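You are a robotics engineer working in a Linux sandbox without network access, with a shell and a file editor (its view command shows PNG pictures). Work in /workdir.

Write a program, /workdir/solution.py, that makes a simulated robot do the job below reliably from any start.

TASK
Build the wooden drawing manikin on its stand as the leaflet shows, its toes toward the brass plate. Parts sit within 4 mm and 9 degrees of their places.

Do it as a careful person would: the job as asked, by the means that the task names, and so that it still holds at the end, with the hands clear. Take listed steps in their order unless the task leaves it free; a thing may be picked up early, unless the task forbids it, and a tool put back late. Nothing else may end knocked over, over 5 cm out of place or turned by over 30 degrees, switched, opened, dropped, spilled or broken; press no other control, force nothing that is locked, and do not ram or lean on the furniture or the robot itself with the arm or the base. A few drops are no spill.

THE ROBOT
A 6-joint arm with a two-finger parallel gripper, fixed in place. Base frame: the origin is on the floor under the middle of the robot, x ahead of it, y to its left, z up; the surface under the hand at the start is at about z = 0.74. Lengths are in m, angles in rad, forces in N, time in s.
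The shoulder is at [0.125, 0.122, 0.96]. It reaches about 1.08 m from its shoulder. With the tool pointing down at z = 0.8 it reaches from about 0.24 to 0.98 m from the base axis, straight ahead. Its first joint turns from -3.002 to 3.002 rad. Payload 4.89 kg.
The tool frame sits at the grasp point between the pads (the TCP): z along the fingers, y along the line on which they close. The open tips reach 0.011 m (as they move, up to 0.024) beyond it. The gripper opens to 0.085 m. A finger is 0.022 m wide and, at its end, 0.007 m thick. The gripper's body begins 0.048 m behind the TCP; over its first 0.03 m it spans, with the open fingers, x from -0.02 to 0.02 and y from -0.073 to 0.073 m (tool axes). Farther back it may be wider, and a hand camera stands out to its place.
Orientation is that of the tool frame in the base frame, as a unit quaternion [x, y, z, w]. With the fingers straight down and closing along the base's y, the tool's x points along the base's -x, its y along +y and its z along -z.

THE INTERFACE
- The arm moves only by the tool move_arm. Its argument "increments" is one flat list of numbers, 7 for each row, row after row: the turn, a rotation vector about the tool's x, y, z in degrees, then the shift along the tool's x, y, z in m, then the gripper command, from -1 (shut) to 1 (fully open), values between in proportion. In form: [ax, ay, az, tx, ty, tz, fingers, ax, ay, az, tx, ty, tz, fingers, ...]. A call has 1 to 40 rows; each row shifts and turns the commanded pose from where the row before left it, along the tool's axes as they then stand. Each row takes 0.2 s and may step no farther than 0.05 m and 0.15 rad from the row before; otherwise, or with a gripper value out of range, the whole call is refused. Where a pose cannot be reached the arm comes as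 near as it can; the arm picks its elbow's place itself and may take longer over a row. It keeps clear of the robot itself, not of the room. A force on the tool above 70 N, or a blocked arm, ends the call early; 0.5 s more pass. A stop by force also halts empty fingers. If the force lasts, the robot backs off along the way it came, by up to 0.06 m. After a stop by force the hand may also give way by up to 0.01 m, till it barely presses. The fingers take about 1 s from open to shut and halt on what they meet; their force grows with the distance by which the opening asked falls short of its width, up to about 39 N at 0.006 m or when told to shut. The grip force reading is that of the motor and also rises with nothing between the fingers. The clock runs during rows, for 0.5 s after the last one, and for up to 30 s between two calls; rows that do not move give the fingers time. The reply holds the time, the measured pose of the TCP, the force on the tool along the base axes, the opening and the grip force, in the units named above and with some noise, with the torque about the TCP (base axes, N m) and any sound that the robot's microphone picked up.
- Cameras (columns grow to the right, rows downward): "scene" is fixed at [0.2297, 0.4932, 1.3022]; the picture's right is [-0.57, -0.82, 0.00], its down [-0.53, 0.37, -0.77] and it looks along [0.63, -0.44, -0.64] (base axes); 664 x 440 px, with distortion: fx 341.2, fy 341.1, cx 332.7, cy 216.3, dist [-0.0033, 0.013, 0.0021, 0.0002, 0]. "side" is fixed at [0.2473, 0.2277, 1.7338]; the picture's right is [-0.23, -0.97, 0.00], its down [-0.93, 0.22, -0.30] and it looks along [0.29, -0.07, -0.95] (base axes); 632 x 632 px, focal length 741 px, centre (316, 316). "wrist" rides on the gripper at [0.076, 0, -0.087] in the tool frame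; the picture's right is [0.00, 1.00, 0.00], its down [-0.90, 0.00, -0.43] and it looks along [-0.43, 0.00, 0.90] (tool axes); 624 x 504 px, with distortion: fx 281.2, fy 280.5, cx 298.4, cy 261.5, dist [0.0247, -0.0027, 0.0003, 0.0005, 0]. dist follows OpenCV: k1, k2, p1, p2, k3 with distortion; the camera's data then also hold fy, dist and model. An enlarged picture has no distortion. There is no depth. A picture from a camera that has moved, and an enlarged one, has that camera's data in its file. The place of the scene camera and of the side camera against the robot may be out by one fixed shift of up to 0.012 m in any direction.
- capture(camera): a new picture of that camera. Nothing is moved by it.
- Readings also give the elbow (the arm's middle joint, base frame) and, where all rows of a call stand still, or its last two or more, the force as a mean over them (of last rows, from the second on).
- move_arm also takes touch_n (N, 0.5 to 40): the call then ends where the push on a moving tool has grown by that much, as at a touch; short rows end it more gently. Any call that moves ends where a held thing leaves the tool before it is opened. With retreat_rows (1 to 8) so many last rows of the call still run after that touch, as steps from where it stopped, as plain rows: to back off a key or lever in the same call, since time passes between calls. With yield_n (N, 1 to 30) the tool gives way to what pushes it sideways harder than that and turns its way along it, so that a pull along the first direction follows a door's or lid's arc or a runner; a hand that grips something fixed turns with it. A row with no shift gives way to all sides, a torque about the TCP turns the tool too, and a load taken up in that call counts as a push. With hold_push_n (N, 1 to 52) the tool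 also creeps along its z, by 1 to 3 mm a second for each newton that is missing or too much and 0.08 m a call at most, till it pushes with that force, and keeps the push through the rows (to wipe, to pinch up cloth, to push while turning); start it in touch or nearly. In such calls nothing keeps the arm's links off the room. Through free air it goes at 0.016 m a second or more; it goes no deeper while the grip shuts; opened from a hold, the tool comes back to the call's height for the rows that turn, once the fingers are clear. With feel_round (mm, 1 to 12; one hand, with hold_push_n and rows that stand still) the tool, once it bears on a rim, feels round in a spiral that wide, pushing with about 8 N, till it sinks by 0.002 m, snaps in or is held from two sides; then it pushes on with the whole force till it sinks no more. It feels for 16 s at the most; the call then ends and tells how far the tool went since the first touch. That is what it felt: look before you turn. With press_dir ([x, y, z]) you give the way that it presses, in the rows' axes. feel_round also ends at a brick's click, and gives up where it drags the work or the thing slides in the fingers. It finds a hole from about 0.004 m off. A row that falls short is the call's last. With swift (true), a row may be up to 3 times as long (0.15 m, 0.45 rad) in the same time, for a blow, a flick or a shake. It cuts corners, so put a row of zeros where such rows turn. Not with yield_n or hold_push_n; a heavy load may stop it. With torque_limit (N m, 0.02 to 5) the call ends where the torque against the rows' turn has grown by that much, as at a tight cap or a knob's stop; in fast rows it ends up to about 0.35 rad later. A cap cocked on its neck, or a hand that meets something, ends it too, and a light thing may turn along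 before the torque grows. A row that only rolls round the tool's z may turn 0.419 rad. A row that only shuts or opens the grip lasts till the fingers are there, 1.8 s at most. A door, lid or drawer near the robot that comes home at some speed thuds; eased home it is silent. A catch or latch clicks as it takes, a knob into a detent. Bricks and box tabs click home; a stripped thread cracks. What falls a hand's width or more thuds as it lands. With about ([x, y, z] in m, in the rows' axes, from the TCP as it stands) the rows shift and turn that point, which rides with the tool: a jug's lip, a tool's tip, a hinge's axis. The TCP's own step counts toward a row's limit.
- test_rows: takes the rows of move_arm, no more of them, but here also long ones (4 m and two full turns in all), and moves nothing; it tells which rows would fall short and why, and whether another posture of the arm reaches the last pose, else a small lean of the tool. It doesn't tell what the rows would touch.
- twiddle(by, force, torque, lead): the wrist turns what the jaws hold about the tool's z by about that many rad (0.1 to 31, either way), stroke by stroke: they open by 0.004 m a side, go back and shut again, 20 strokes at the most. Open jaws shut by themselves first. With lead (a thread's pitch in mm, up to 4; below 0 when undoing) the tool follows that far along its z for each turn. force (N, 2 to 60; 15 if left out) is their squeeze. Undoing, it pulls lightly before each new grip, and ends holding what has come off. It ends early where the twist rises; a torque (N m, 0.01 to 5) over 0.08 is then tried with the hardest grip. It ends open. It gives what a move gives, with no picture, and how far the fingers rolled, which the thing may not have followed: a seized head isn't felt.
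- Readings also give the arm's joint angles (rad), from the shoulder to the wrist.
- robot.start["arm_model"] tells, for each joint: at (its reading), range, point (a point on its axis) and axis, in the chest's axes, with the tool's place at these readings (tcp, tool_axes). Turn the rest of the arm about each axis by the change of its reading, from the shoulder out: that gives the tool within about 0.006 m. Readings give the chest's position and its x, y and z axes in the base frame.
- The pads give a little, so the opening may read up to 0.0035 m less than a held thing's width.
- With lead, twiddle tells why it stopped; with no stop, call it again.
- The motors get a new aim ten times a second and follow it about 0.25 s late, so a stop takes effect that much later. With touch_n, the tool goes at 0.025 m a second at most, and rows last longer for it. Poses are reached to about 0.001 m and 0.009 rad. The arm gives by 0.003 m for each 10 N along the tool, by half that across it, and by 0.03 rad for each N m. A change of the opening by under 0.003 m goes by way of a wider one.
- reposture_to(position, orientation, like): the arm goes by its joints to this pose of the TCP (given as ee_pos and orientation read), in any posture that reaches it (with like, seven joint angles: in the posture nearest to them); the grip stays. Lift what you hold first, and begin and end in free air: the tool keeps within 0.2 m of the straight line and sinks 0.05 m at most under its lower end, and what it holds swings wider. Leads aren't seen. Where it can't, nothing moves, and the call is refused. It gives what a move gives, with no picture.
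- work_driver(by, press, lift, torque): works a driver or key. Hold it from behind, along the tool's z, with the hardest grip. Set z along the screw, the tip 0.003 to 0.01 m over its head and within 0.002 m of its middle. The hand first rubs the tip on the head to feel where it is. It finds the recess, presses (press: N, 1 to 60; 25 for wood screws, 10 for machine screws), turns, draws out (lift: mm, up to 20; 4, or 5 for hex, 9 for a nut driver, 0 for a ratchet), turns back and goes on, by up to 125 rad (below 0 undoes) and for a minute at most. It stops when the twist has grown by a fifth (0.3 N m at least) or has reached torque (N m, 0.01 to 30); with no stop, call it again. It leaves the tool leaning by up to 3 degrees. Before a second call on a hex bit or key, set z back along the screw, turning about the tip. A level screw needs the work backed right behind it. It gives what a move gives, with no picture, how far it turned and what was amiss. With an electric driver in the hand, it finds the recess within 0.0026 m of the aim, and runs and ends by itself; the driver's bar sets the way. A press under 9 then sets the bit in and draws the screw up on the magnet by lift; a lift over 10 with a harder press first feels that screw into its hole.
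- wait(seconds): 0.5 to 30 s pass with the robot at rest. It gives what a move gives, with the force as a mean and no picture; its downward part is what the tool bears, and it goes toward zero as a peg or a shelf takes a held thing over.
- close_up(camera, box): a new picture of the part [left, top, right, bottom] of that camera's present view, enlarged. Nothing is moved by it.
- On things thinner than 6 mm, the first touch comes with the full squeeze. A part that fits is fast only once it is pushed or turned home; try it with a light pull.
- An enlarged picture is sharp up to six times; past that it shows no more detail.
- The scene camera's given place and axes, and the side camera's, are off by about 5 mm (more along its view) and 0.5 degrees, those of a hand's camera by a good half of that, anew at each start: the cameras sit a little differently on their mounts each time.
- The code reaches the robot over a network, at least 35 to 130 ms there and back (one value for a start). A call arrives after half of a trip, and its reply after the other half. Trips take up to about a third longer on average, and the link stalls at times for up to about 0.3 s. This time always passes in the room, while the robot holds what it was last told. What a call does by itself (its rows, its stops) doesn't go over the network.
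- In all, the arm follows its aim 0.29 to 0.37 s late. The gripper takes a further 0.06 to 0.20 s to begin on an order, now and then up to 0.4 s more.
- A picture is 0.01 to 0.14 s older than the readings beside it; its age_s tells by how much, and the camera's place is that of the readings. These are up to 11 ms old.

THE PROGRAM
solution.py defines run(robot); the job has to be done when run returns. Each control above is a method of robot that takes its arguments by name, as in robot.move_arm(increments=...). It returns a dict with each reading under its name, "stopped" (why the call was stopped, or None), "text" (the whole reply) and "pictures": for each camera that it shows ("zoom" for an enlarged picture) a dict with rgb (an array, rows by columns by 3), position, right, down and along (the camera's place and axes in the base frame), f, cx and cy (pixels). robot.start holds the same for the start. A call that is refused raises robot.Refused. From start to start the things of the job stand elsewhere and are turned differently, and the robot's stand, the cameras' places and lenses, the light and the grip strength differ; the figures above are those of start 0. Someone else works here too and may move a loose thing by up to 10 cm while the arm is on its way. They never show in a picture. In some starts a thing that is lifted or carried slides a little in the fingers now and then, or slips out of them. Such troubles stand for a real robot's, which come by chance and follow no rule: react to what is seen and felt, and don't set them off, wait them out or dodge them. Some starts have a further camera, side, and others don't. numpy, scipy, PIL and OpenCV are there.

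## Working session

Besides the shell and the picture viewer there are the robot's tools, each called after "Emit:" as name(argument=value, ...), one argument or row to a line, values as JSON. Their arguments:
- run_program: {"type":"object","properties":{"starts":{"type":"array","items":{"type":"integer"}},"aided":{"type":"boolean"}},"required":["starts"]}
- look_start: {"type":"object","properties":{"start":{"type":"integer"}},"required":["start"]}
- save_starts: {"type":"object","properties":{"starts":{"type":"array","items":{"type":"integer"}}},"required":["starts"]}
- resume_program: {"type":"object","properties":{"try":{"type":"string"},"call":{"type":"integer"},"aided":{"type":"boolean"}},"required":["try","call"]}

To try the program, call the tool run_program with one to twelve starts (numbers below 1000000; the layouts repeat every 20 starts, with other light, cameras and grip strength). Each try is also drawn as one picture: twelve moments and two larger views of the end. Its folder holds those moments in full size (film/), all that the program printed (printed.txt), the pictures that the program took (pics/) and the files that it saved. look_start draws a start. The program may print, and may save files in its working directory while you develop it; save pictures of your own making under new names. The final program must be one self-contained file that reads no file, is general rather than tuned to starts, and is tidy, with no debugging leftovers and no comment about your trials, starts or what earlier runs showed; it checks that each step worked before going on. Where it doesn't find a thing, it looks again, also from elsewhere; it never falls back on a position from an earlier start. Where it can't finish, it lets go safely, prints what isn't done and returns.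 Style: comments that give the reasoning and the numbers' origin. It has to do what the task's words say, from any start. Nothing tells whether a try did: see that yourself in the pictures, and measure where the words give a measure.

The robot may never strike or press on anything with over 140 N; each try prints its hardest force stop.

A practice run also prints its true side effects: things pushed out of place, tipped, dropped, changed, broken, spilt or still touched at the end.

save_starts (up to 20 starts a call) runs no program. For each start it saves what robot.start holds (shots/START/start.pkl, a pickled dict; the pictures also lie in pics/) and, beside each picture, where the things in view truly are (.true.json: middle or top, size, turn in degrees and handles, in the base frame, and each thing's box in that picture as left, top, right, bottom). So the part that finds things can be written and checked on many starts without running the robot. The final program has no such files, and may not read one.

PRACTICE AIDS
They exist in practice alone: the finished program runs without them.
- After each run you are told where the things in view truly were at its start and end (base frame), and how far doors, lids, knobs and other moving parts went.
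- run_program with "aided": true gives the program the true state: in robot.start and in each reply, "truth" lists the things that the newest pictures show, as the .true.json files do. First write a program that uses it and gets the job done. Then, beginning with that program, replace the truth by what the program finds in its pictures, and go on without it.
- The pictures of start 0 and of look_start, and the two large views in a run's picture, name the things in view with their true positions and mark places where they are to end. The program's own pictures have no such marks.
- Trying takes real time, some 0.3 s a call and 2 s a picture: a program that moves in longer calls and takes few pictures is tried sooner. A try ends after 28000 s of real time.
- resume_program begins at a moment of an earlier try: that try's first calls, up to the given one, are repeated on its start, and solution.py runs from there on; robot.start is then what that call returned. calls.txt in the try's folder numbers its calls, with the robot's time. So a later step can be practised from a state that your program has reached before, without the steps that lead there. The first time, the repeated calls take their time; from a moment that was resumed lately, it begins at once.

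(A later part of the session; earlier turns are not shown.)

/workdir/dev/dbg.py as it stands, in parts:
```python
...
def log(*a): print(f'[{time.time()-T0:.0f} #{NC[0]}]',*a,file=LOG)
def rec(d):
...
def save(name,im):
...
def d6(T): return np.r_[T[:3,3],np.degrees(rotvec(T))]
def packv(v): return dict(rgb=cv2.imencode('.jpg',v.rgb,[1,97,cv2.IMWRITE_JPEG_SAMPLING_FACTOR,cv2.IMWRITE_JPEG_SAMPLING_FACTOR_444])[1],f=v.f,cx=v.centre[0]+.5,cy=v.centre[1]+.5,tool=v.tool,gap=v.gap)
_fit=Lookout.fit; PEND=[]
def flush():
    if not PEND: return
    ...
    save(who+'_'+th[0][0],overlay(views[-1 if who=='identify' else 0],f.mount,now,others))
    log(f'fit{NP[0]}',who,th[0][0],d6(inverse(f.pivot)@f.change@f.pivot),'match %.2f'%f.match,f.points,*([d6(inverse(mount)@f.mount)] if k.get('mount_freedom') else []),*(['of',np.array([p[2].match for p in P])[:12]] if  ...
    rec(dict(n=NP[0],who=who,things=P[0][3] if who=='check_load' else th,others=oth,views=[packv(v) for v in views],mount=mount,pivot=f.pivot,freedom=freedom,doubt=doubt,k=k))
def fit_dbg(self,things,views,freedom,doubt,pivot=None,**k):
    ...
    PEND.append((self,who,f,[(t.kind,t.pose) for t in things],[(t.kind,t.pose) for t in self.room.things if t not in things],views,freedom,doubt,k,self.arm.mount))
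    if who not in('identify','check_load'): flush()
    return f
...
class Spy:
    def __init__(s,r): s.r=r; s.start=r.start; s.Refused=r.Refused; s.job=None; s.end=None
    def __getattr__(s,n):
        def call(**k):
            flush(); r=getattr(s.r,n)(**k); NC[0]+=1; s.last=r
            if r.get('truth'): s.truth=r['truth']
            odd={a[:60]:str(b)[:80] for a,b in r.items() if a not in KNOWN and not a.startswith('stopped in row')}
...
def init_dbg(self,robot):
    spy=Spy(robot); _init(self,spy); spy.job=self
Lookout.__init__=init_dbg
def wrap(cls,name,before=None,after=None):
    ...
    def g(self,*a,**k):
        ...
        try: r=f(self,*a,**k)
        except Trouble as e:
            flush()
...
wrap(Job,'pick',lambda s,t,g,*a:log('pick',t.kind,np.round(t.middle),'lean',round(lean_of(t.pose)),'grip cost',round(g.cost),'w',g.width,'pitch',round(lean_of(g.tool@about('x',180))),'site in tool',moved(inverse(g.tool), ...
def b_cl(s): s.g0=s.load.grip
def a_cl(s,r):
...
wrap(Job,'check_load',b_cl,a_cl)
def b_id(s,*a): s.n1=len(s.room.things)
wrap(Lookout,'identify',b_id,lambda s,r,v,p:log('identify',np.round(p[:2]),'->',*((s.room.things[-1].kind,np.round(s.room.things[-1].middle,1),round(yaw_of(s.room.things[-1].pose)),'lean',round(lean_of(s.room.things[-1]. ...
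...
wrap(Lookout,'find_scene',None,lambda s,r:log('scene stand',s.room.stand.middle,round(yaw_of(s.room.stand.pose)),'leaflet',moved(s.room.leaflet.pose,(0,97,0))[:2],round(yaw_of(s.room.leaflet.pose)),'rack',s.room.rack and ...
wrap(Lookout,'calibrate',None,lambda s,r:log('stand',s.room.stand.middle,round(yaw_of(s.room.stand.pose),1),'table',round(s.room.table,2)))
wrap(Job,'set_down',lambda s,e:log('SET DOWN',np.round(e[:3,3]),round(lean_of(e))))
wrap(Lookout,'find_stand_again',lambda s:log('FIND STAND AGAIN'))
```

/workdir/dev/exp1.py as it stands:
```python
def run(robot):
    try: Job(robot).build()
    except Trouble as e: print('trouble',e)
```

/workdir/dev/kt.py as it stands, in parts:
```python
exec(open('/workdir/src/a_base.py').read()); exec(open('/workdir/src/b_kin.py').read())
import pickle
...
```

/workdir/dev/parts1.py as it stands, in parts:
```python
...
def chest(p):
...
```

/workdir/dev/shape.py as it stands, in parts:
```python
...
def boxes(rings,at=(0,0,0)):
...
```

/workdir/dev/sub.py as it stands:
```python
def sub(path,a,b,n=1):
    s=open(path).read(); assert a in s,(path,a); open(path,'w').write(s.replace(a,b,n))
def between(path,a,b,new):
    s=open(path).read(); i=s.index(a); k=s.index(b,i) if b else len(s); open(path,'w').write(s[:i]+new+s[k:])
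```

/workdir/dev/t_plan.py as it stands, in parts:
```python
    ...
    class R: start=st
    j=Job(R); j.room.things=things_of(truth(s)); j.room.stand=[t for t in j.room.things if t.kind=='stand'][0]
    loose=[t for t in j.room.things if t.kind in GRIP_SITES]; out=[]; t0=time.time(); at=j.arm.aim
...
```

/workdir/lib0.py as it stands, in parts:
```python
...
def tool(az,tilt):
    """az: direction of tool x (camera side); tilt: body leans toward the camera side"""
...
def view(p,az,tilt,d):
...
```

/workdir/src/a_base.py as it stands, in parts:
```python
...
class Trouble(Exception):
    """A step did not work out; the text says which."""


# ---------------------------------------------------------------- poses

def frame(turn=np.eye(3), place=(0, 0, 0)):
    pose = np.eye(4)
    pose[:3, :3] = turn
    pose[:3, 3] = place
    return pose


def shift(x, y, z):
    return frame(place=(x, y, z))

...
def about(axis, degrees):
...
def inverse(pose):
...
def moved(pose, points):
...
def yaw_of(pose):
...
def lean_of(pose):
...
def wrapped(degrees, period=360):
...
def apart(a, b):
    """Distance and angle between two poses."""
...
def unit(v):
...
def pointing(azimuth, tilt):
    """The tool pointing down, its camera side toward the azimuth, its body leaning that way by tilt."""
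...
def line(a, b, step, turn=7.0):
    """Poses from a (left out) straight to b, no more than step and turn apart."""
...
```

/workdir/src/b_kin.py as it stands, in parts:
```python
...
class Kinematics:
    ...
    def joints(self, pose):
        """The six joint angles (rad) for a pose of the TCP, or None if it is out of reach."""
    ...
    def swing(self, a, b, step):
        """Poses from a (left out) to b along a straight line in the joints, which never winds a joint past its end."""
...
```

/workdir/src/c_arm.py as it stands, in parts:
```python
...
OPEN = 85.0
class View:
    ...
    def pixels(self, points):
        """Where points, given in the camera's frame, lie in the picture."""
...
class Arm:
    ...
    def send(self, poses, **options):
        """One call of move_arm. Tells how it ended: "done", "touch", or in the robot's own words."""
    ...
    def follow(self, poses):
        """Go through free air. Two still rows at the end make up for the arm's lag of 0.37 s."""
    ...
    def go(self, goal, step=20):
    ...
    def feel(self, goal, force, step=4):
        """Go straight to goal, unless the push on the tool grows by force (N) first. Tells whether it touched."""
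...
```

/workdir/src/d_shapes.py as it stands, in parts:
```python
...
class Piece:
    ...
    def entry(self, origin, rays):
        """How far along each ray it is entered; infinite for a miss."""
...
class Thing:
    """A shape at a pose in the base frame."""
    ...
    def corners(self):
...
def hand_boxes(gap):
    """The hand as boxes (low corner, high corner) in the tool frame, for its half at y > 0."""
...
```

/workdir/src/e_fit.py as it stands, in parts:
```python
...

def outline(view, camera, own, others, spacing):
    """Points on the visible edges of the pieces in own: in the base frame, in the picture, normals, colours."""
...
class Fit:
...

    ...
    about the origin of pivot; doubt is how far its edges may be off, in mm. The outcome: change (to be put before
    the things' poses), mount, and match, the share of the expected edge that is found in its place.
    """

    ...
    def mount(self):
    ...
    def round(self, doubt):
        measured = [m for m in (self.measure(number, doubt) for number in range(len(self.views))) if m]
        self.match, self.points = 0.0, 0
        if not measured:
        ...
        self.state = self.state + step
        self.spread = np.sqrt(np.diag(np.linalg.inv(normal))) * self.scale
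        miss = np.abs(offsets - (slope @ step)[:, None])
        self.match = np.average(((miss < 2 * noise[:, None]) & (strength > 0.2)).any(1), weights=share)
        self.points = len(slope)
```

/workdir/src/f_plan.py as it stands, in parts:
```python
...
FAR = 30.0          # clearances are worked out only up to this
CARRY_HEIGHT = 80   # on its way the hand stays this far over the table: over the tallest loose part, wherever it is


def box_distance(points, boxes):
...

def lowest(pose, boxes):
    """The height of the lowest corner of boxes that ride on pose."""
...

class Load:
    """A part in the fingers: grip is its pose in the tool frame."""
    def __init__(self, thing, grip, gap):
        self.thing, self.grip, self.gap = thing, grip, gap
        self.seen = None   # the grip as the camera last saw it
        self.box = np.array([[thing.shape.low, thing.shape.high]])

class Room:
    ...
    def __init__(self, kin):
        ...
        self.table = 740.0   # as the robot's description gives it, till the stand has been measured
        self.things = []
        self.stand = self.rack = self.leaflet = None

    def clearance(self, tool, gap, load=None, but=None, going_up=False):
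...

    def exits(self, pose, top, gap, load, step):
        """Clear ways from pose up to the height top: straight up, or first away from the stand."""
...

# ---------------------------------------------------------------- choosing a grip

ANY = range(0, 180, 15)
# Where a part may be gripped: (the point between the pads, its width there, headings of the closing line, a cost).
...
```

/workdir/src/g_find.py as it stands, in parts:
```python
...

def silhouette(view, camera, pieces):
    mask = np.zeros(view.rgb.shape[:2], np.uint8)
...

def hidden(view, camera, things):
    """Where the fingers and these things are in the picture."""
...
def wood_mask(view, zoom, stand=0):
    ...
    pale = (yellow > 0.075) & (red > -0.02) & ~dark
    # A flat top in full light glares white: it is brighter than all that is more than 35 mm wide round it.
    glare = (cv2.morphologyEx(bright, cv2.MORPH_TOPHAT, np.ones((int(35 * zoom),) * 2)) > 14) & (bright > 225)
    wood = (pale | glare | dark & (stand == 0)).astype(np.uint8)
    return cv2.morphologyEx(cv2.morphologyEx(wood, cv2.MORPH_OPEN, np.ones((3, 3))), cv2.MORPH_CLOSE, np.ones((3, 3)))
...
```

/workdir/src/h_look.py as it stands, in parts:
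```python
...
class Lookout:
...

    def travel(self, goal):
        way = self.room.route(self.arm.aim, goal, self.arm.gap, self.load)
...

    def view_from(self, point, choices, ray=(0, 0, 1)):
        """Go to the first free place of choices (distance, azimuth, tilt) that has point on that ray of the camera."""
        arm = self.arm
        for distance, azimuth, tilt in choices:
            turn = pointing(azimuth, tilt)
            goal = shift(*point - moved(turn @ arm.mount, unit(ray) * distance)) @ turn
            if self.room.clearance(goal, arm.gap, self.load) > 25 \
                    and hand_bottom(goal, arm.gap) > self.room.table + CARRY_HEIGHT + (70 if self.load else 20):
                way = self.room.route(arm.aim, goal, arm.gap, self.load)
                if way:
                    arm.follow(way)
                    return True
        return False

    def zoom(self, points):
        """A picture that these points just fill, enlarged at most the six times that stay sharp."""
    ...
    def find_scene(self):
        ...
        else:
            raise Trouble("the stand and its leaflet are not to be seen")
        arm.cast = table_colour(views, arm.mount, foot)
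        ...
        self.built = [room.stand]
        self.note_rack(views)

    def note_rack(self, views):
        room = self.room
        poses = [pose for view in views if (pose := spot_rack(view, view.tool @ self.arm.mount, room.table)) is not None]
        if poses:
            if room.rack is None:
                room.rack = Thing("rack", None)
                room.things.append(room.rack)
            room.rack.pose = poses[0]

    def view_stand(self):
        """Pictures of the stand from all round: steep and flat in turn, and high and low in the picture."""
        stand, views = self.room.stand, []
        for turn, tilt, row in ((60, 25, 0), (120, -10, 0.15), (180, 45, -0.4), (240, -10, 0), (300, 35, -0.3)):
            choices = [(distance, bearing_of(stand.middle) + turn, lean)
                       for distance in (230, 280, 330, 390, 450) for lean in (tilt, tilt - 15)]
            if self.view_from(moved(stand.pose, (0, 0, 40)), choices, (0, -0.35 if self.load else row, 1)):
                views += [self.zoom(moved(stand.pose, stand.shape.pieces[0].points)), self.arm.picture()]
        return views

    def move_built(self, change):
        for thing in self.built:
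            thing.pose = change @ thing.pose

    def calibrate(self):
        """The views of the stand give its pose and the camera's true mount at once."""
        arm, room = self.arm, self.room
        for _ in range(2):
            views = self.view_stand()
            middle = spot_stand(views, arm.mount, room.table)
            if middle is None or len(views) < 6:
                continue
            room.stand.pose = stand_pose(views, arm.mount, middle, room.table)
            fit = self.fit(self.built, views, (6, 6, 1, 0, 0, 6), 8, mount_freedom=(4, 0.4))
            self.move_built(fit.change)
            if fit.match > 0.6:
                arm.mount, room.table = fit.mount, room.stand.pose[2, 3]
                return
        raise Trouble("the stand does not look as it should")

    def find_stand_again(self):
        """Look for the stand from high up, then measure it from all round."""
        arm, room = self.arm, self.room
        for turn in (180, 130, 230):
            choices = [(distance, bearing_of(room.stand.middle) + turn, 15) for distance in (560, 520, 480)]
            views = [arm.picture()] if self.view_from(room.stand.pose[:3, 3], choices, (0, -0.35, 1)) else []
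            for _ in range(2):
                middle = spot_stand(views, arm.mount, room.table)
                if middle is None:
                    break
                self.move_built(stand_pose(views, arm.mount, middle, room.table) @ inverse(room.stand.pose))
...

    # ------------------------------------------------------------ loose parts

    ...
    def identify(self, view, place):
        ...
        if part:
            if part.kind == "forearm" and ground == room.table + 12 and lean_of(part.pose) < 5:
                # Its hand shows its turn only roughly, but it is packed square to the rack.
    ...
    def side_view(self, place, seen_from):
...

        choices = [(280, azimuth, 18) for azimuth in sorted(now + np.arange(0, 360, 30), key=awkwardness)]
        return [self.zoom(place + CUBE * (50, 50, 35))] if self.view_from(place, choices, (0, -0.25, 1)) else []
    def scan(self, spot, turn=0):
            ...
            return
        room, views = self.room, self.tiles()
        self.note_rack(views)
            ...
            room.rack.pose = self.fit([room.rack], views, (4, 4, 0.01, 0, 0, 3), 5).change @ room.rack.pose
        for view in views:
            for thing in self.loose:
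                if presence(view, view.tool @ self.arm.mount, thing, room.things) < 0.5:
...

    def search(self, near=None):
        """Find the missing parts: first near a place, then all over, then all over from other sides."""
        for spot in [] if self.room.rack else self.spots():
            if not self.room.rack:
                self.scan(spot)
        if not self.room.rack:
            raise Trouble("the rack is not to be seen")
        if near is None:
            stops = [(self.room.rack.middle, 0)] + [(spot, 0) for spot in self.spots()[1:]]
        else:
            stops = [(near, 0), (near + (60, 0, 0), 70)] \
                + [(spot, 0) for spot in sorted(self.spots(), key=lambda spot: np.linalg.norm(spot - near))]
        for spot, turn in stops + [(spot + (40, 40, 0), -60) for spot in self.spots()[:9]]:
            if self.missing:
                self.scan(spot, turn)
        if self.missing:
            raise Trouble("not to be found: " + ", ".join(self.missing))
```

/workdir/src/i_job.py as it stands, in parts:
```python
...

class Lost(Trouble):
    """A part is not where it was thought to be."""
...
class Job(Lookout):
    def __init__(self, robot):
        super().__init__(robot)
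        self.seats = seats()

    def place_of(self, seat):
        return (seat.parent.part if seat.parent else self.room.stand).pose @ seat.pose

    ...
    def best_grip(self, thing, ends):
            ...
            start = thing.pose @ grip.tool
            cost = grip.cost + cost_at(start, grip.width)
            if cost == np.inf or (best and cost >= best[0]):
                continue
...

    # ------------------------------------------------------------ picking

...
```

```bash
cd /workdir; cat > /tmp/ed1.py <<'E'
exec(open('dev/sub.py').read())
# ---- fit: per-view match
p='src/e_fit.py'
sub(p,'''the things' poses), mount, and match, the share of the expected edge that is found in its place.''',
'''the things' poses), mount, match (the share of the expected edge that is found in its place), worst (that
    share in the view that agrees least) and points (how many points of the edge were in view).''')
sub(p,"self.match, self.points = 0.0, 0","self.match, self.worst, self.points = 0.0, 0.0, 0")
between(p,"        self.spread =",None,'''        miss = np.abs(offsets - (slope @ step)[:, None])
        found = ((miss < 2 * noise[:, None]) & (strength > 0.2)).any(1)
        self.match, self.points = np.average(found, weights=share), len(found)
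        self.worst = min(part.mean() for part in np.split(found, np.cumsum([len(m[0]) for m in measured])[:-1]))


def sharp_edges(view):
    """A map that is 0 off thin edges. On them it is a complex number with twice their angle, so that an edge
    stays the same where light and dark swap, and with a size near 1 for a step of over 5 % in brightness."""
    picture = cv2.GaussianBlur(view.rgb.astype(np.float32), (0, 0), 1.6)
    square = ((cv2.Sobel(picture, -1, 1, 0) + 1j * cv2.Sobel(picture, -1, 0, 1)) ** 2).mean(2)
    steep, angle = np.sqrt(np.abs(square)), np.angle(square) / 2
    rows, columns = np.indices(steep.shape, np.float32)

    def beside(step):
        return np.maximum(*[cv2.remap(steep, columns + s * np.cos(angle), rows + s * np.sin(angle), cv2.INTER_LINEAR)
                            for s in (-step, step)])

    # Soft shading is as steep 4 px aside. At this blur, Sobel gives twice the height of a step.
    rise = (steep - beside(4)) / 2 / (picture.mean(2) + 25)
    return np.where((steep >= beside(1)) & (rise > 0.025), np.exp(2j * angle) * rise ** 2 / (rise ** 2 + 0.05 ** 2), 0)


class Likeness:
    """The sharp edges of a part as it lies in the fingers, as points in the tool frame. A later picture is held
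    against these rather than against the shape, whose fit from one close picture may be 2 mm off along the view."""

    def __init__(self, view, mount, shape, grip):
        self.mount, self.distance = mount, np.linalg.norm(moved(grip, shape.middle) - mount[:3, 3])
        part = [(piece, grip) for piece in shape.pieces]
        hand = [(piece, np.eye(4)) for piece in finger_pieces(round(view.gap))]
        margin = int(0.8 * view.f / self.distance) + 1   # the outline may lie 0.8 mm outside the expected one
        edges = sharp_edges(view) * cv2.dilate(silhouette(view, mount, part), np.ones((2 * margin - 1, 1)))
        rows, columns = np.nonzero(edges)
        at, marks = np.c_[columns, rows], edges[rows, columns]

        def depths(pieces, down=0):
            rays = view.rays(at + (0, down)) @ mount[:3, :3].T
            return np.min([piece.entry(moved(inverse(pose), mount[:3, 3]), rays @ pose[:3, :3])
                           for piece, pose in pieces], axis=0)

        depth, fingers = depths(part), depths(hand)
        depth = np.where(np.isinf(depth) & np.isinf(fingers), np.minimum(depths(part, margin), depths(part, -margin)), depth)
        # The pads let it move only up and down the picture, so edges that run across count most.
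        weight = np.cumsum((depth < fingers) * np.abs(marks) * (1 + 3 * np.sin(np.angle(marks) / 2) ** 2))
        chosen = np.searchsorted(weight, np.linspace(0.001, 0.999, 300) * weight[-1]) if weight.any() else []
        self.points = moved(mount, view.rays(at[chosen]) * depth[chosen, None]).astype(np.float32)
        self.marks = marks[chosen] / np.abs(marks[chosen])

    def agreement(self, view, edges, blur, motions):
        """For each motion, the share of the points that it brings within about blur (mm) of a like edge."""
        blur *= view.f / self.distance
        field = cv2.GaussianBlur(np.dstack([edges.real, edges.imag]).astype(np.float32), (0, 0), blur) * blur * 4
        poses = (inverse(self.mount) @ motions).astype(np.float32)
        at = view.pixels(self.points @ poses[:, :3, :3].transpose(0, 2, 1) + poses[:, None, :3, 3])
        found = cv2.remap(field, at.astype(np.float32), None, cv2.INTER_LINEAR)
        return np.clip(found[..., 0] * self.marks.real + found[..., 1] * self.marks.imag, 0, 1).mean(1)

    def slide(self, view):
        """The motion, in the tool frame, that the part has made since; None if it has clearly made none."""
        if not len(self.points):
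            return None
        edges, down = sharp_edges(view), unit(-view.tool[2, :3] * (1, 0, 1))

        def motions(values):
            """From rows of (down, level, swing about the middle of the pads)."""
            poses = np.tile(np.eye(4), (len(values), 1, 1))
            poses[:, :3, :3] = Rotation.from_rotvec(np.radians(values[:, 2:]) * (0, 1, 0)).as_matrix()
            poses[:, :3, 3] = values[:, :2] @ [down, np.cross(down, (0, 1, 0))]
            return shift(0, 0, 5) @ poses @ shift(0, 0, -5)

        def best(blur, values):
            # Where the picture leaves it open, the likelier motion is the one that gravity would give.
            scores = self.agreement(view, edges, blur, motions(values)) - np.abs(values) @ (0.002, 0.012, 0.005)
            return values[scores.argmax()], scores.max()

        def grid(*spans):
            return np.array(list(itertools.product(*[np.linspace(*span) for span in spans])))

        rough, score = best(0.4, grid((-6, 18, 41), (-8, 8, 17), (-24, 24, 17)))
        if score < best(0.4, np.zeros((1, 3)))[1] + 0.08:
            return None
        return motions(best(0.15, rough + grid((-1.2, 1.2, 13), (-1.5, 1.5, 13), (-3, 3, 13)))[0][None])[0]
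''')
# silhouette belongs with the fitting
s=open('src/g_find.py').read(); i=s.index('def silhouette'); k=s.index('def hidden'); sil=s[i:k]; open('src/g_find.py','w').write(s[:i]+s[k:])
sub(p,'def outline(',sil+'def outline(')
sub('src/g_find.py','''    # A flat top in full light glares white: it is brighter than all that is more than 35 mm wide round it.
    glare = (cv2.morphologyEx(bright, cv2.MORPH_TOPHAT, np.ones((int(35 * zoom),) * 2)) > 14) & (bright > 225)
''','''    # A flat top in full light glares cream or white: it is brighter than all that is more than 35 mm wide round it.
    glare = (cv2.morphologyEx(bright, cv2.MORPH_TOPHAT, np.ones((int(35 * zoom),) * 2)) > 14) \\
        & ((bright > 225) | (bright > 180) & (yellow > 0.035) & (red > -0.04))
''')
# ---- planning
p='src/f_plan.py'
sub(p,"        self.seen = None   # the grip as the camera last saw it\n","        self.likeness = None\n")
sub(p,'''def lowest(pose, boxes):''','''def box_corners(boxes):
    return (boxes.mean(1)[:, None] + CUBE * (boxes[:, 1:] - boxes[:, :1]) / 2).reshape(-1, 3)


def lowest(pose, boxes):''')
between(p,"def lowest(pose, boxes):","class Load:",'''def hand_corners(tool, gap, load=None):
    """The corners of the boxes round the hand and its load, in the base frame."""
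    half = box_corners(hand_boxes(gap))
    return moved(tool, np.vstack([half, half * (1, -1, 1)] + ([moved(load.grip, box_corners(load.box))] if load else [])))


def hand_bottom(tool, gap, load=None):
    return hand_corners(tool, gap, load)[:, 2].min()


''')
sub(p,"wherever it is\n","wherever it is\nCUBE = np.array(list(itertools.product((-1, 1), repeat=3)))\n")
sub(p,"        self.things = []\n","        self.things = []\n        self.built = []      # of these, the stand and what is on it\n")
between(p,"    def exits(","\n\n# ---------------------------------------------------------------- choosing a grip",'''    def keeps_off(self, tool, gap, load):
        """Whether hand and load would be clear of the stand even if someone had shifted it by 100 mm."""
        points = hand_corners(tool, gap, load) - self.stand.pose[:3, 3]
        built = np.vstack([thing.corners for thing in self.built]) - self.stand.pose[:3, 3]
        built = built[built[:, 2] > points[:, 2].min() - 15]
        if not len(built):
            return True
        points = points[points[:, 2] < built[:, 2].max() + 15]
        return np.hypot(points[:, 0], points[:, 1]).min() > np.hypot(built[:, 0], built[:, 1]).max() + 115

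    def passable(self, tool, gap, load):
        return hand_bottom(tool, gap, load) > self.table + CARRY_HEIGHT - 5 and self.keeps_off(tool, gap, load) \\
            and self.clearance(tool, gap, load) > 18

    def exits(self, pose, top, gap, load, step):
        """Clear ways from pose to open space at the height top: straight up, or first a little away from the stand;
        and then as far away from it as is needed. A pause at each corner keeps the lagging arm from cutting it."""
        start = self.clearance(pose, gap, load, going_up=True)
        away = (moved(pose, (0, 0, -80)) - self.stand.pose[:3, 3]) * [1, 1, 0]
        ways = [[pose]]
        if 10 < np.linalg.norm(away) < 130 and start < 20:
            ways.append([pose, shift(*unit(away) * 60) @ pose])
        inward = unit((self.kin.chest[:3, 3] - pose[:3, 3]) * [1, 1, 0])
        for way in ways:
            # Far out, the arm gets higher only by drawing in.
            raised = (shift(*inward * distance + (0, 0, max(0, top - pose[2, 3]))) @ way[-1] for distance in range(0, 200, 20))
            raised = next((p for p in raised if self.kin.joints(p) is not None), None)
            outside = (shift(*unit(away + 1e-6) * distance) @ raised for distance in range(0, 240, 30) if raised is not None)
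            outside = next((p for p in outside if self.keeps_off(p, gap, load)), None)
            if outside is not None and self.passable(outside, gap, load):
                way = way + [raised, outside]
                legs = [line(a, b, step) for a, b in zip(way, way[1:]) if apart(a, b)[0] > 1]
                if all(self.clearance(p, gap, load, going_up=True) > min(start - 1.5, 12) for leg in legs for p in leg):
                    yield [pose] + [p for leg in legs for p in leg + [leg[-1]] * 2]

    def crossings(self, a, b, step):
        """Ways from a to b: one swing of the joints, or two that go wider round the robot's column."""
        direct = self.kin.swing(a, b, step)
        if direct:
            yield direct
            middle = direct[len(direct) // 2]
            middle = shift(*unit((middle[:3, 3] - self.kin.chest[:3, 3]) * [1, 1, 0]) * 130) @ middle
            halves = self.kin.swing(a, middle, step), self.kin.swing(middle, b, step)
            if all(halves):
                yield halves[0] + halves[1]

    def route(self, start, goal, gap, load=None):
        """The lowest clear way from start to goal, as two lists of poses: through open space, and in to the goal."""
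        step = 35 if load else 45
        for top in np.arange(min(start[2, 3], goal[2, 3]), self.table + 560, 35):
            outs = list(self.exits(start, top, gap, load, step))
            ins = list(self.exits(goal, top, gap, load, step)) if outs else []
            for out, back in itertools.product(outs, ins):
                for across in self.crossings(out[-1], back[-1], step):
                    if all(self.passable(pose, gap, load) for pose in across):
                        return out[1:] + across, back[-3::-1]
        return None
''')
E
python3 /tmp/ed1.py; grep -n "lowest\|self.built\|CUBE =" src/*.py | cut -c1-150
```

```text
src/f_plan.py:5:CUBE = np.array(list(itertools.product((-1, 1), repeat=3)))
src/f_plan.py:52:        self.built = []      # of these, the stand and what is on it
src/f_plan.py:94:        built = np.vstack([thing.corners for thing in self.built]) - self.stand.pose[:3, 3]
src/f_plan.py:138:        """The lowest clear way from start to goal, as two lists of poses: through open space, and in to the goal."""
src/h_look.py:6:CUBE = np.array(list(itertools.product((-1, 1), repeat=3)))
src/h_look.py:20:        self.built = []            # the stand and what is on it
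src/h_look.py:25:        return [thing for thing in self.room.things if thing.kind in KIT and thing not in self.built
src/h_look.py:127:        self.built = [room.stand]
src/h_look.py:150:        for thing in self.built:
src/h_look.py:162:            fit = self.fit(self.built, views, (6, 6, 1, 0, 0, 6), 8, mount_freedom=(4, 0.4))
src/h_look.py:183:                fit = self.fit(self.built, views, (6, 6, 0.01, 0, 0, 6), 8)
src/i_job.py:232:        fit = self.fit(self.built, [self.arm.picture()], (3, 3, 0.05, 0, 0, 2), 3)
src/i_job.py:309:        self.built.append(thing)
```

```bash
cd /workdir; cat > /tmp/ed2.py <<'E'
exec(open('dev/sub.py').read())
sub('src/f_plan.py','back[-3::-1]','back[-2::-1]')
sub('src/f_plan.py','''    def route(self, start, goal, gap, load=None):
        """The lowest clear way from start to goal, as two lists of poses: through open space, and in to the goal."""
''','''    def route(self, start, goal, gaps, load=None):
        """The lowest clear way from start to goal, as two lists of poses: through open space, and in to the goal.
        gaps are the fingers' openings for the two."""
''')
sub('src/f_plan.py','self.exits(start, top, gap, load, step)','self.exits(start, top, gaps[0], load, step)')
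sub('src/f_plan.py','self.exits(goal, top, gap, load, step)','self.exits(goal, top, gaps[1], load, step)')
sub('src/f_plan.py','if all(self.passable(pose, gap, load) for pose in across)','if all(self.passable(pose, gaps[0], load) for pose in across)')
sub('src/a_base.py','''    """A step did not work out; the text says which."""
''','''    """A step did not work out; the text says which."""


class Lost(Trouble):
    """A part is not where it was thought to be."""

    def __init__(self, thing, text):
        super().__init__(f"the {thing.kind} {text}")
        self.thing = thing


class Hopeless(Exception):
    """Looking and trying again has not helped."""
''')
p='src/h_look.py'
sub(p,"CUBE = np.array(list(itertools.product((-1, 1), repeat=3)))\n","")
sub(p,"        self.built = []            # the stand and what is on it\n","")
s=open(p).read().replace('self.built','self.room.built'); open(p,'w').write(s)
between(p,"    def travel(","    def zoom(",'''    def view_from(self, point, choices, ray=(0, 0, 1)):
        """Go to the first free place of choices (distance, azimuth, tilt) that has point on that ray of the camera."""
        arm, room = self.arm, self.room
        for distance, azimuth, tilt in choices:
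            turn = pointing(azimuth, tilt)
            goal = shift(*point - moved(turn @ arm.mount, unit(ray) * distance)) @ turn
            if room.passable(shift(0, 0, -20) @ goal, arm.gap, self.load) and room.clearance(goal, arm.gap, self.load) > 25:
                way = room.route(arm.aim, goal, (arm.gap, arm.gap), self.load)
                if way:
                    arm.follow(way[0] + way[1])
                    return True
        return False

''')
sub(p,'raise Trouble("the stand and its leaflet are not to be seen")','raise Hopeless("the stand and its leaflet are not to be seen")')
between(p,"    def view_stand(","    # ------------------------------------------------------------ loose parts",'''    def view_stand(self):
        """Pictures of the stand from all round: steep and flat in turn, and high and low in the picture."""
        stand, views = self.room.stand, []
        for turn, tilt, row in ((60, 25, 0), (120, -10, 0.15), (180, 45, -0.4), (240, -10, 0), (300, 35, -0.3)):
            choices = [(distance, bearing_of(stand.middle) + turn, lean)
                       for distance in range(240, 500, 30) for lean in (tilt, tilt - 15)]
            if self.view_from(moved(stand.pose, (0, 0, 40)), choices, (0, -0.35 if self.load else row, 1)):
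                views += [self.zoom(moved(stand.pose, stand.shape.pieces[0].points)), self.arm.picture()]
        return views

    def move_built(self, change):
        for thing in self.room.built:
            thing.pose = change @ thing.pose

    def respot_stand(self, views):
        """Put the stand's rough pose on record, if it shows in these views."""
        arm, room = self.arm, self.room
        middle = spot_stand(views, arm.mount, room.table)
        if middle is not None:
            self.move_built(stand_pose(views, arm.mount, middle, room.table) @ inverse(room.stand.pose))
        return middle is not None

    def measure_stand(self, calibrate=False):
        """The stand's exact pose from all round. With calibrate, also the table's height and the camera's true mount."""
        arm, room = self.arm, self.room
        for turn in (180, 130, 230, 180):
            choices = [(distance, bearing_of(room.stand.middle) + turn, 15) for distance in (560, 520, 480)]
            if self.view_from(room.stand.pose[:3, 3], choices, (0, -0.35, 1)):
                self.respot_stand([arm.picture()])
            views = self.view_stand()
            if len(views) < 6 or not self.respot_stand(views):
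                continue
            fit = self.fit(room.built, views, (6, 6, 1 if calibrate else 0.01, 0, 0, 6), 8,
                           mount_freedom=(4, 0.4) if calibrate else (0, 0))
            # If the stand was shifted between two views, some of them disagree with the rest.
            if fit.match > 0.6 and fit.worst > 0.45:
                self.move_built(fit.change)
                arm.mount, room.table = fit.mount, room.stand.pose[2, 3]
                return
        raise Hopeless("the stand is not to be found")

    def stand_has_moved(self):
        """Whether the stand is no longer where it was, by what shows of it from here. If so, find it again."""
        room = self.room
        fit = self.fit(room.built, [self.arm.picture()], (3, 3, 0.05, 0, 0, 2), 3)
        distance, angle = apart(room.stand.pose, fit.change @ room.stand.pose)
        if fit.points < 40 or fit.match > 0.45 and distance < 2.5 and angle < 2:
            return False
        self.measure_stand()
        return True

''')
sub(p,"choices = [(280, azimuth, 18) for azimuth in sorted(now + np.arange(0, 360, 30), key=awkwardness)]",
      "azimuths = sorted(now + np.arange(0, 360, 30), key=awkwardness)\n        choices = [(distance, azimuth, 18) for some in (azimuths[:6], azimuths) for distance in (280, 360, 440) for azimuth in some]")
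between(p,"        room, views = self.room, self.tiles()","        for view in views:\n            for thing in self.loose","""        if self.arm.gap < OPEN - 5:
            self.arm.fingers(OPEN)
        room, views = self.room, self.tiles()
        self.note_rack(views)
""")
between(p,"    def note_rack(","    def view_stand(",'''    def note_rack(self, views):
        """Put the rack on record if it shows. If it has been shifted, so have the parts on it."""
        room = self.room
        poses = [pose for view in views if (pose := spot_rack(view, view.tool @ self.arm.mount, room.table)) is not None]
        if not poses or room.rack and apart(poses[0], room.rack.pose)[0] < 15:
            return
        for thing in self.loose if room.rack else []:
            if self.ground_at(thing.middle) == room.table + 12:
                self.forget(thing)
        if room.rack:
            room.things.remove(room.rack)
        room.rack = Thing("rack", poses[0])
        room.things.append(room.rack)

''')
sub(p,"""        self.note_rack(views)
        for view in views:
            for thing in self.loose""","""        self.note_rack(views)
        if room.rack and np.linalg.norm(room.rack.middle - spot) < 150:
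            fit = self.fit([room.rack], views, (6, 6, 0.01, 0, 0, 3), 10)
            room.rack.pose = fit.change @ room.rack.pose if fit.match > 0.6 else room.rack.pose
        for view in views:
            for thing in self.loose""")
between(p,"    def search(",None,'''    def search(self, near=None):
        """Find the missing parts: first near a place, then all over, then all over from other sides."""
        room = self.room
        for spot in self.spots():
            if not room.rack:
                self.scan(spot)
        if not room.rack:
            raise Hopeless("the rack is not to be seen")
        if near is None:
            stops = [(room.rack.middle, 0)] + [(spot, 0) for spot in self.spots()[1:]]
        else:
            stops = [(near, 0), (near + (60, 0, 0), 70)] \\
                + [(spot, 0) for spot in sorted(self.spots(), key=lambda spot: np.linalg.norm(spot - near))]
        for round_stops in (stops, [(spot + (40, 40, 0), -60) for spot in self.spots()[:9]], stops):
            for spot, turn in round_stops:
                self.scan(spot, turn)
                if not self.missing:
                    return
            not_found = ", ".join(self.missing)
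            # One part that was taken for another keeps that other from being found, so begin afresh.
            for thing in self.loose if round_stops is not stops else []:
                self.forget(thing)
        raise Hopeless("not to be found: " + not_found)
''')
sub(p,'''            if part.kind == "forearm" and ground == room.table + 12''','''            if part.kind == "forearm" and ground == room.table + 12''')

p='src/i_job.py'
between(p,"class Lost(","SLACK =","")
sub(p,"        self.seats = seats()\n","        self.seats = seats()\n        self.misses = []        # poses of the tool at which a grip has failed\n        self.lost_near = None   # where a part was last missed\n")
sub(p,"            cost = grip.cost + cost_at(start, grip.width)\n","""            cost = grip.cost + cost_at(start, grip.width) \\
                + 60 * sum(np.all(np.less(apart(start, miss), (12, 25))) for miss in self.misses)
""")
between(p,"    # ------------------------------------------------------------ picking",None,'''    # ------------------------------------------------------------ picking and carrying

    def load_has_slid(self):
        """Whether the part has slid in the fingers since the last look. If so, put its new grip on record."""
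        arm, load = self.arm, self.load
        if arm.gap < load.gap - 6:
            raise Trouble(f"the {load.thing.kind} is no longer held")
        view = self.zoom((moved(arm.pose @ load.grip, load.thing.shape.corners[::3])[:, None] + CUBE * 5).reshape(-1, 3))
        motion = load.likeness.slide(view) if load.likeness else np.eye(4)
        if motion is not None:
            load.grip = motion @ load.grip
            load.likeness = Likeness(view, arm.mount, load.thing.shape, load.grip)
        load.thing.pose = arm.pose @ load.grip
        return motion is not None

    def reach(self, goal_now, opening=None):
        """Go to the pose that goal_now() gives. It is asked anew if the stand is shifted or the load slides."""
        arm, room = self.arm, self.room

        def changed():
            slid = self.load and self.load_has_slid()
            return not room.keeps_off(goal, arm.gap, self.load) and self.stand_has_moved() or slid

        for _ in range(8):
            goal = goal_now()
            if self.load and np.all(np.less(apart(arm.aim, goal), (30, 25))):
                arm.go(goal, 6)
            else:
                way = room.route(arm.aim, goal, (arm.gap, opening or arm.gap), self.load)
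                if way is None:
                    raise Trouble("there is no clear way")
                arm.follow(way[0])
                if opening:
                    arm.fingers(opening)
                if way[1] and changed():
                    continue
                if way[1]:
                    arm.follow(way[1][2:])
            if not self.load or not changed():
                return
        raise Trouble("things keep moving")

    def over(self, thing, grip):
        """The pose straight above a grip from which the camera sees the part between the open fingers."""
        tool = thing.pose @ grip.tool
        top = max(thing.corners[:, 2].max() + 15, self.room.table + CARRY_HEIGHT)
        return shift(0, 0, top - hand_bottom(tool, grip.width)) @ tool

    def pick(self, thing, grip, lift):
        """Take hold of a part and lift it slowly, which draws it off its peg if it stands on one."""
        arm = self.arm
        self.reach(lambda: self.over(thing, grip), grip.width + SLACK)
        fit = self.refit(thing, [self.zoom(thing.corners)], 3)
        if fit.match < 0.55:
            raise Lost(thing, "is not where it was")
        thing.pose = fit.change @ thing.pose
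        above, tool = self.over(thing, grip), thing.pose @ grip.tool
        arm.go(above)
        blocked = arm.feel(tool, 6)
        if not blocked:
            arm.fingers(0)
        if blocked or abs(arm.gap - grip.width) > 3:
            self.misses.append(tool)
            arm.fingers(grip.width + SLACK)
            arm.go(above, 10)
            raise Lost(thing, "was not caught between the fingers")
        # The pads centre the part between them and turn it square; along them it stays where it stood.
        x, _, z = (inverse(arm.pose) @ tool)[:3, 3]
        self.load = Load(thing, shift(x, 0, z) @ inverse(grip.tool), arm.gap)
        self.load_has_slid()
        arm.go(shift(0, 0, lift) @ arm.aim, 4)

    # ------------------------------------------------------------ setting down

    def let_go(self, end):
        arm, load = self.arm, self.load
        arm.fingers(load.gap + SLACK)
        self.load, load.thing.pose = None, end
        # Straight up, till the fingertips are past the part and the camera sees all of it.
        arm.go(shift(0, 0, max(35, load.thing.corners[:, 2].max() + 6 - hand_bottom(arm.aim, arm.gap))) @ arm.aim, 9)

    def set_down(self, end):
        """Put the part on the table, in the pose end."""
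        arm, load = self.arm, self.load
        self.reach(lambda: shift(0, 0, 25) @ end @ inverse(load.grip))
        tool = end @ inverse(load.grip)
        arm.feel(shift(0, 0, -6) @ tool, 3, 2)
        self.let_go(shift(*(arm.pose[:3, 3] - tool[:3, 3]) * (1, 1, 0)) @ end)
        fit = self.refit(load.thing, [self.zoom(load.thing.corners)], 3)
        if fit.match < 0.55:
            raise Lost(load.thing, "did not stay where it was set down")
        load.thing.pose = fit.change @ load.thing.pose

    def put_aside(self):
        """Put the part on the table in the most upright way that its grip allows; else just as it hangs."""
        thing = self.load.thing
        for rest in sorted(rests(thing.kind), key=lean_of):
            end = self.best_end(self.resting_places(thing.kind, rest, 6))
            if end is not None:
                return self.set_down(end)
        lowest = min(thing.corners[:, 2].min(), hand_bottom(self.arm.pose, self.arm.gap) - TIP_CLEARANCE)
        self.set_down(shift(*(self.free_spots(30)[0] - (*thing.middle[:2], lowest))) @ thing.pose)

    def unload(self, seat):
        """Get the hand empty after a mishap."""
        arm, load = self.arm, self.load
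        arm.rest()
        thing = load.thing
        thing.pose = arm.pose @ load.grip
        end = min(self.ends_of(seat), key=lambda end: apart(end, thing.pose)[1])
        over_seat = np.linalg.norm((thing.pose - end)[:2, 3]) < 10
        if arm.gap > load.gap - 6:
            if over_seat:
                arm.feel(shift(0, 0, max(1, end[2, 3] + seat.plunge + 15 - thing.pose[2, 3])) @ arm.aim, 15)
            self.put_aside()
        elif over_seat:   # it may have fallen home
            self.let_go(end)
            self.check_seat(seat, thing)
        else:
            self.let_go(thing.pose)
            raise Lost(thing, "slipped out of the fingers")

    # ------------------------------------------------------------ fitting a part

    def insert(self, end, plunge, probes):
        """Lower the part onto its seat, giving way to what the chamfers tell. Tells whether it got there."""
        arm, grip = self.arm, self.load.grip
        entry = shift(0, 0, plunge + 2.5) @ end @ inverse(grip)
        along, across = unit(entry[:3, 0] * [1, 1, 0]), unit(entry[:3, 1] * [1, 1, 0])

        def height():
            return (arm.pose @ grip)[2, 3] - end[2, 3]

        for a, b in probes:
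            arm.feel(shift(*along * a + across * b) @ entry, 6)
            push = 3.5
            for _ in range(10):
                arm.feel(shift(0, 0, end[2, 3] - (arm.aim @ grip)[2, 3] - 3) @ arm.aim, push, 2)
                if height() < 1.5:
                    return True
                arm.rest()
                sideways = arm.force * [1, 1, 0]
                if np.linalg.norm(sideways) > 0.7 + 0.15 * abs(arm.force[2]):
                    # The arm gives 0.15 mm for each newton; a little more gets it off the chamfer.
                    arm.send([shift(*unit(sideways) * min(0.35 + 0.15 * np.linalg.norm(sideways), 1)) @ arm.aim])
                elif push < 7:
                    push = 7
                else:
                    break
            if height() < 3.5:   # so far on, it drops home when let go
                return True
            arm.go(shift(0, 0, entry[2, 3] - arm.aim[2, 3]) @ arm.aim, 4)
        return False

    def place(self, seat):
        """Take the part in the fingers to its seat, and let go of it there."""
        end = None

        def hover():
            """The pose for the last look. A leg passes the rod by under 2 mm, so it keeps 8 mm farther off."""
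            nonlocal end
            end = self.best_end(self.ends_of(seat))
            if end is None:
                raise Trouble(f"the {seat.kind} has slid too far in the fingers")
            out = (end[:3, 3] - self.room.stand.pose[:3, 3]) * (1, 1, 0) / 2 * (seat.parent is None)
            return shift(*out + (0, 0, seat.plunge + 15)) @ end @ inverse(self.load.grip)

        for probes in (PROBES[:1], PROBES[:3], PROBES[3:]):
            self.reach(hover)
            if self.insert(end, seat.plunge, probes):
                # On its way in, it may have turned the chest or the arm that carries it.
                aside = (self.arm.pose @ self.load.grip - end)[:3, 3] * (1, 1, 0) * (seat.parent is not None)
                return self.let_go(shift(*aside) @ end)
        raise Trouble(f"the {seat.kind} does not go on")

    def view_built(self, things, turns):
        """Pictures of parts on the stand from the side, turned by these angles from the robot's direction."""
        points, views = np.vstack([thing.corners for thing in things]), []
        for turn in turns:
            choices = [(distance, bearing_of(self.room.stand.middle) + 180 + turn + more, tilt)
                       for more in (0, 20, -20) for distance in range(280, 500, 40) for tilt in (35, 20)]
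            if self.view_from((points.min(0) + points.max(0)) / 2, choices, (0, -0.2, 1)):
                views.append(self.zoom(np.vstack([points + 8, points - 8])))
        return views

    def is_home(self, seat, thing, views):
        """Whether the views show the part on its seat; and the pose in which they show it, if any."""
        play = 2 if seat.parent else 0.5
        fit = self.fit([thing], views, (play, play, 3, 1, 1, 3), 3, thing.pose)
        if fit.points < 25 or fit.match < 0.5:
            return False, None
        found = fit.change @ thing.pose
        off = (found - thing.pose)[:3, 3]
        return np.hypot(*off[:2]) < 2 + 2 * play and abs(off[2]) < 2.5 and lean_of(found) < 5, found

    def check_seat(self, seat, thing):
        """See that the part just let go is home: from where the hand is, and in doubt from two sides."""
        home, found = self.is_home(seat, thing, [self.zoom(thing.corners)])
        if not home:
            views, end = self.view_built([thing], (-45, 45)), thing.pose
            # One that has stuck sits on the top of its peg, or on the way down.
            for height in (0, seat.plunge, 5, 10):
                thing.pose = shift(0, 0, height) @ end
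                home, found = self.is_home(seat, thing, views)
                if found is not None:
                    home = home and height == 0
                    break
        if found is None:
            raise Lost(thing, "did not stay on")
        if not home:
            thing.pose = found
            raise Trouble(f"the {thing.kind} is not home")
        seat.part = thing
        self.room.built.append(thing)

    def measure_arms(self):
        """From above: how the chest is turned on the rod, and where that and their own play have put the arms."""
        chest = next(seat for seat in self.seats if seat.kind == "chest")
        now = yaw_of(self.arm.aim @ about("x", 180))
        choices = [(distance, now + turn, 0) for distance in (220, 260, 320) for turn in (0, 45, -45, 90, -90, 135, -135, 180)]
        if not self.view_from(chest.part.middle, choices, (0, -0.42, 1)):
            return
        view = self.zoom(moved(chest.part.pose, CUBE * (112, 20, 0) + (0, 0, 40)))
        for seat in self.seats:
            if seat.part and seat.kind in ("chest", "upper arm"):
                parts = [other.part for other in self.seats if other.part
                         and (other is seat or other.parent is seat and seat is not chest)]
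                play = 0.3 if seat is chest else 2
                fit = self.fit(parts, [view], (play, play, 0.1, 0.1, 0.1, 3), 4, seat.part.pose)
                for part in parts if fit.match > 0.5 else []:
                    part.pose = fit.change @ part.pose

    # ------------------------------------------------------------ the whole of it

    def step(self, seat):
        """Get one part onto the seat, or at least to where it can be taken there."""
        if self.load:
            return self.unload(seat)
        if self.missing:
            self.search(self.lost_near)
        if seat.parent:
            self.measure_arms()
        parts = [thing for thing in self.loose if thing.kind == seat.kind]
        stuck = [thing for thing in parts if np.linalg.norm((thing.pose - self.place_of(seat))[:2, 3]) < 10]
        plans = [(plan, thing) for thing in stuck or parts if (plan := self.best_grip(thing, self.ends_of(seat)))]
        direct = bool(plans)
        plans = plans or [(plan, thing) for thing in stuck or parts if (plan := self.halfway(thing, seat))]
        if not plans:
            raise Lost(parts[0], "can't be gripped as it seems to lie")
        (_, grip, end), thing = min(plans, key=lambda plan: plan[0][0])
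        self.pick(thing, grip, max(16, self.place_of(seat)[2, 3] + seat.plunge + 15 - thing.pose[2, 3]) if stuck else 16)
        if direct:
            self.place(seat)
            self.check_seat(seat, thing)
        else:
            self.set_down(end)

    def fill(self, seat):
        for _ in range(12):
            try:
                self.step(seat)
            except Trouble as trouble:
                print(f"Trying again: {trouble}.")
                if isinstance(trouble, Lost):
                    self.lost_near = trouble.thing.middle
                    self.forget(trouble.thing)
            if seat.part:
                return
        raise Hopeless(f"the {seat.kind} would not go on")

    def inspect(self):
        """Look the whole manikin over from two sides. Gives the seats whose parts are not on them."""
        self.measure_arms()
        views = self.view_built(self.room.built[1:], (-40, 40))
        return [seat for seat in self.seats if not self.is_home(seat, seat.part, views)[0]]

    def build(self):
        self.find_scene()
        self.measure_stand(calibrate=True)
        for seat in self.seats:
            self.fill(seat)
        print("amiss", [seat.kind for seat in self.inspect()])
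''')
E
python3 /tmp/ed2.py
cat > /tmp/ed3.py <<'E'
exec(open('dev/sub.py').read())
p='dev/dbg.py'
sub(p,"who not in('identify','check_load')","who not in('identify',)")
sub(p,"'match %.2f'%f.match,f.points,","'match %.2f'%f.match,*(['worst %.2f'%f.worst] if len(views)>1 else []),f.points,*([] if who=='stand_has_moved' else terr(self,now[0])),")
sub(p,"def flush():",'''def terr(self,t):
    """true middle less mine"""
    tr=getattr(self.arm.robot,'truth_',None)
    if not tr: return []
    c=[np.array(o['centre'])*1000-t.middle for o in tr if t.kind in o['name'] and 'centre' in o]
    return ['T',np.round(min(c,key=np.linalg.norm),1)] if c else ['T?']
def flush():''')
sub(p,"s.job=None; s.end=None","s.job=None; s.end=None; s.truth_=None")
sub(p,"s.truth=r['truth']","s.truth_=r['truth']")
sub(p,"things=P[0][3] if who=='check_load' else th","things=th")
sub(p,"except Trouble as e:","except (Trouble,Hopeless) as e:")
between(p,"def b_cl(s)","def b_id(",'''_slide=Likeness.slide; _lk=Likeness.__init__; JOB=[None]
def lk(self,view,mount,shape,grip): _lk(self,view,mount,shape,grip); self.view=view; self.grip=grip
Likeness.__init__=lk
def slide(self,view):
    m=_slide(self,view); j=JOB[0]; t=j.load.thing; t.pose=view.tool@j.load.grip; e0=terr(j,t)
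    if m is not None: t.pose=view.tool@m@j.load.grip
    im=view.rgb[...,::-1].copy()
    for u in view.pixels(moved(inverse(self.mount)@(np.eye(4) if m is None else m),self.points)): cv2.circle(im,(int(u[0]),int(u[1])),1,(255,0,0),-1)
    save('slide_'+t.kind,im); sc=self.agreement(view,sharp_edges(view),0.4,np.array([np.eye(4),np.eye(4) if m is None else m]))
    log(f'fit{NP[0]}','held' if m is None else 'SLID',t.kind,sc,'gap %.1f'%view.gap,*e0,*([] if m is None else ['by',t.middle-moved(view.tool@j.load.grip,t.shape.middle),'swing %.1f'%d6(m)[4],*terr(j,t)]))
    rec(dict(n=NP[0],who='slide',things=[(t.kind,view.tool@self.grip)],others=[],views=[packv(self.view),packv(view)],mount=self.mount,grip=self.grip,err=e0))
    return m
Likeness.slide=slide
''')
sub(p,"spy.job=self","spy.job=self; JOB[0]=self")
sub(p,"wrap(Lookout,'calibrate',None,lambda s,r:log(","wrap(Lookout,'measure_stand',lambda s,**k:log('MEASURE STAND'),lambda s,r,**k:log(")
sub(p,"wrap(Lookout,'find_stand_again',lambda s:log('FIND STAND AGAIN'))","""wrap(Job,'unload',lambda s,seat:log('UNLOAD gap',round(s.arm.gap,1),np.round(s.arm.pose[:3,3])))
wrap(Job,'measure_arms',None,lambda s,r:log('arms',*[f"{t.kind} {np.round(moved(inverse(s.room.stand.pose),t.pose[:3,3])[:2],1)} {wrapped(yaw_of(t.pose)-yaw_of(s.room.stand.pose),180):.1f}" for t in s.room.built if t.kind in('chest','upper arm','forearm')]))
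wrap(Job,'inspect',lambda s:log('===== inspect'),lambda s,r:log('amiss',[q.kind for q in r]))""")
open('dev/exp1.py','w').write('''def run(robot):
    try: Job(robot).build()
    except (Trouble,Hopeless) as e: print('trouble',e)
''')
E
python3 /tmp/ed3.py; python3 - <<'E'
import json,glob
print(json.load(open(glob.glob('/workdir/shots/0/pics/*wrist*.true.json')[0])).__repr__()[:600])
E
```

```text
{'time_s': 0.0, 'things': [{'name': 'manikin stand', 'centre': [0.497, 0.17, 0.856], 'size': [0.14, 0.14, 0.233], 'yaw': -88.0, 'tilt': 0, 'foot_top_z': [0.74, 0.973], 'box': [425, 168, 630, 325]}, {'name': 'manikin foot', 'centre': [0.431, 0.043, 0.75], 'size': [0.022, 0.047, 0.02], 'yaw': 51.0, 'tilt': 0, 'foot_top_z': [0.74, 0.76], 'box': [370, 154, 408, 193]}, {'name': 'manikin foot', 'centre': [0.324, 0.052, 0.75], 'size': [0.022, 0.047, 0.02], 'yaw': 56.0, 'tilt': 0, 'foot_top_z': [0.74, 0.76], 'box': [392, 33, 438, 89]}, {'name': 'manikin shin', 'centre': [0.551, 0.36, 0.786], 'size': [
```

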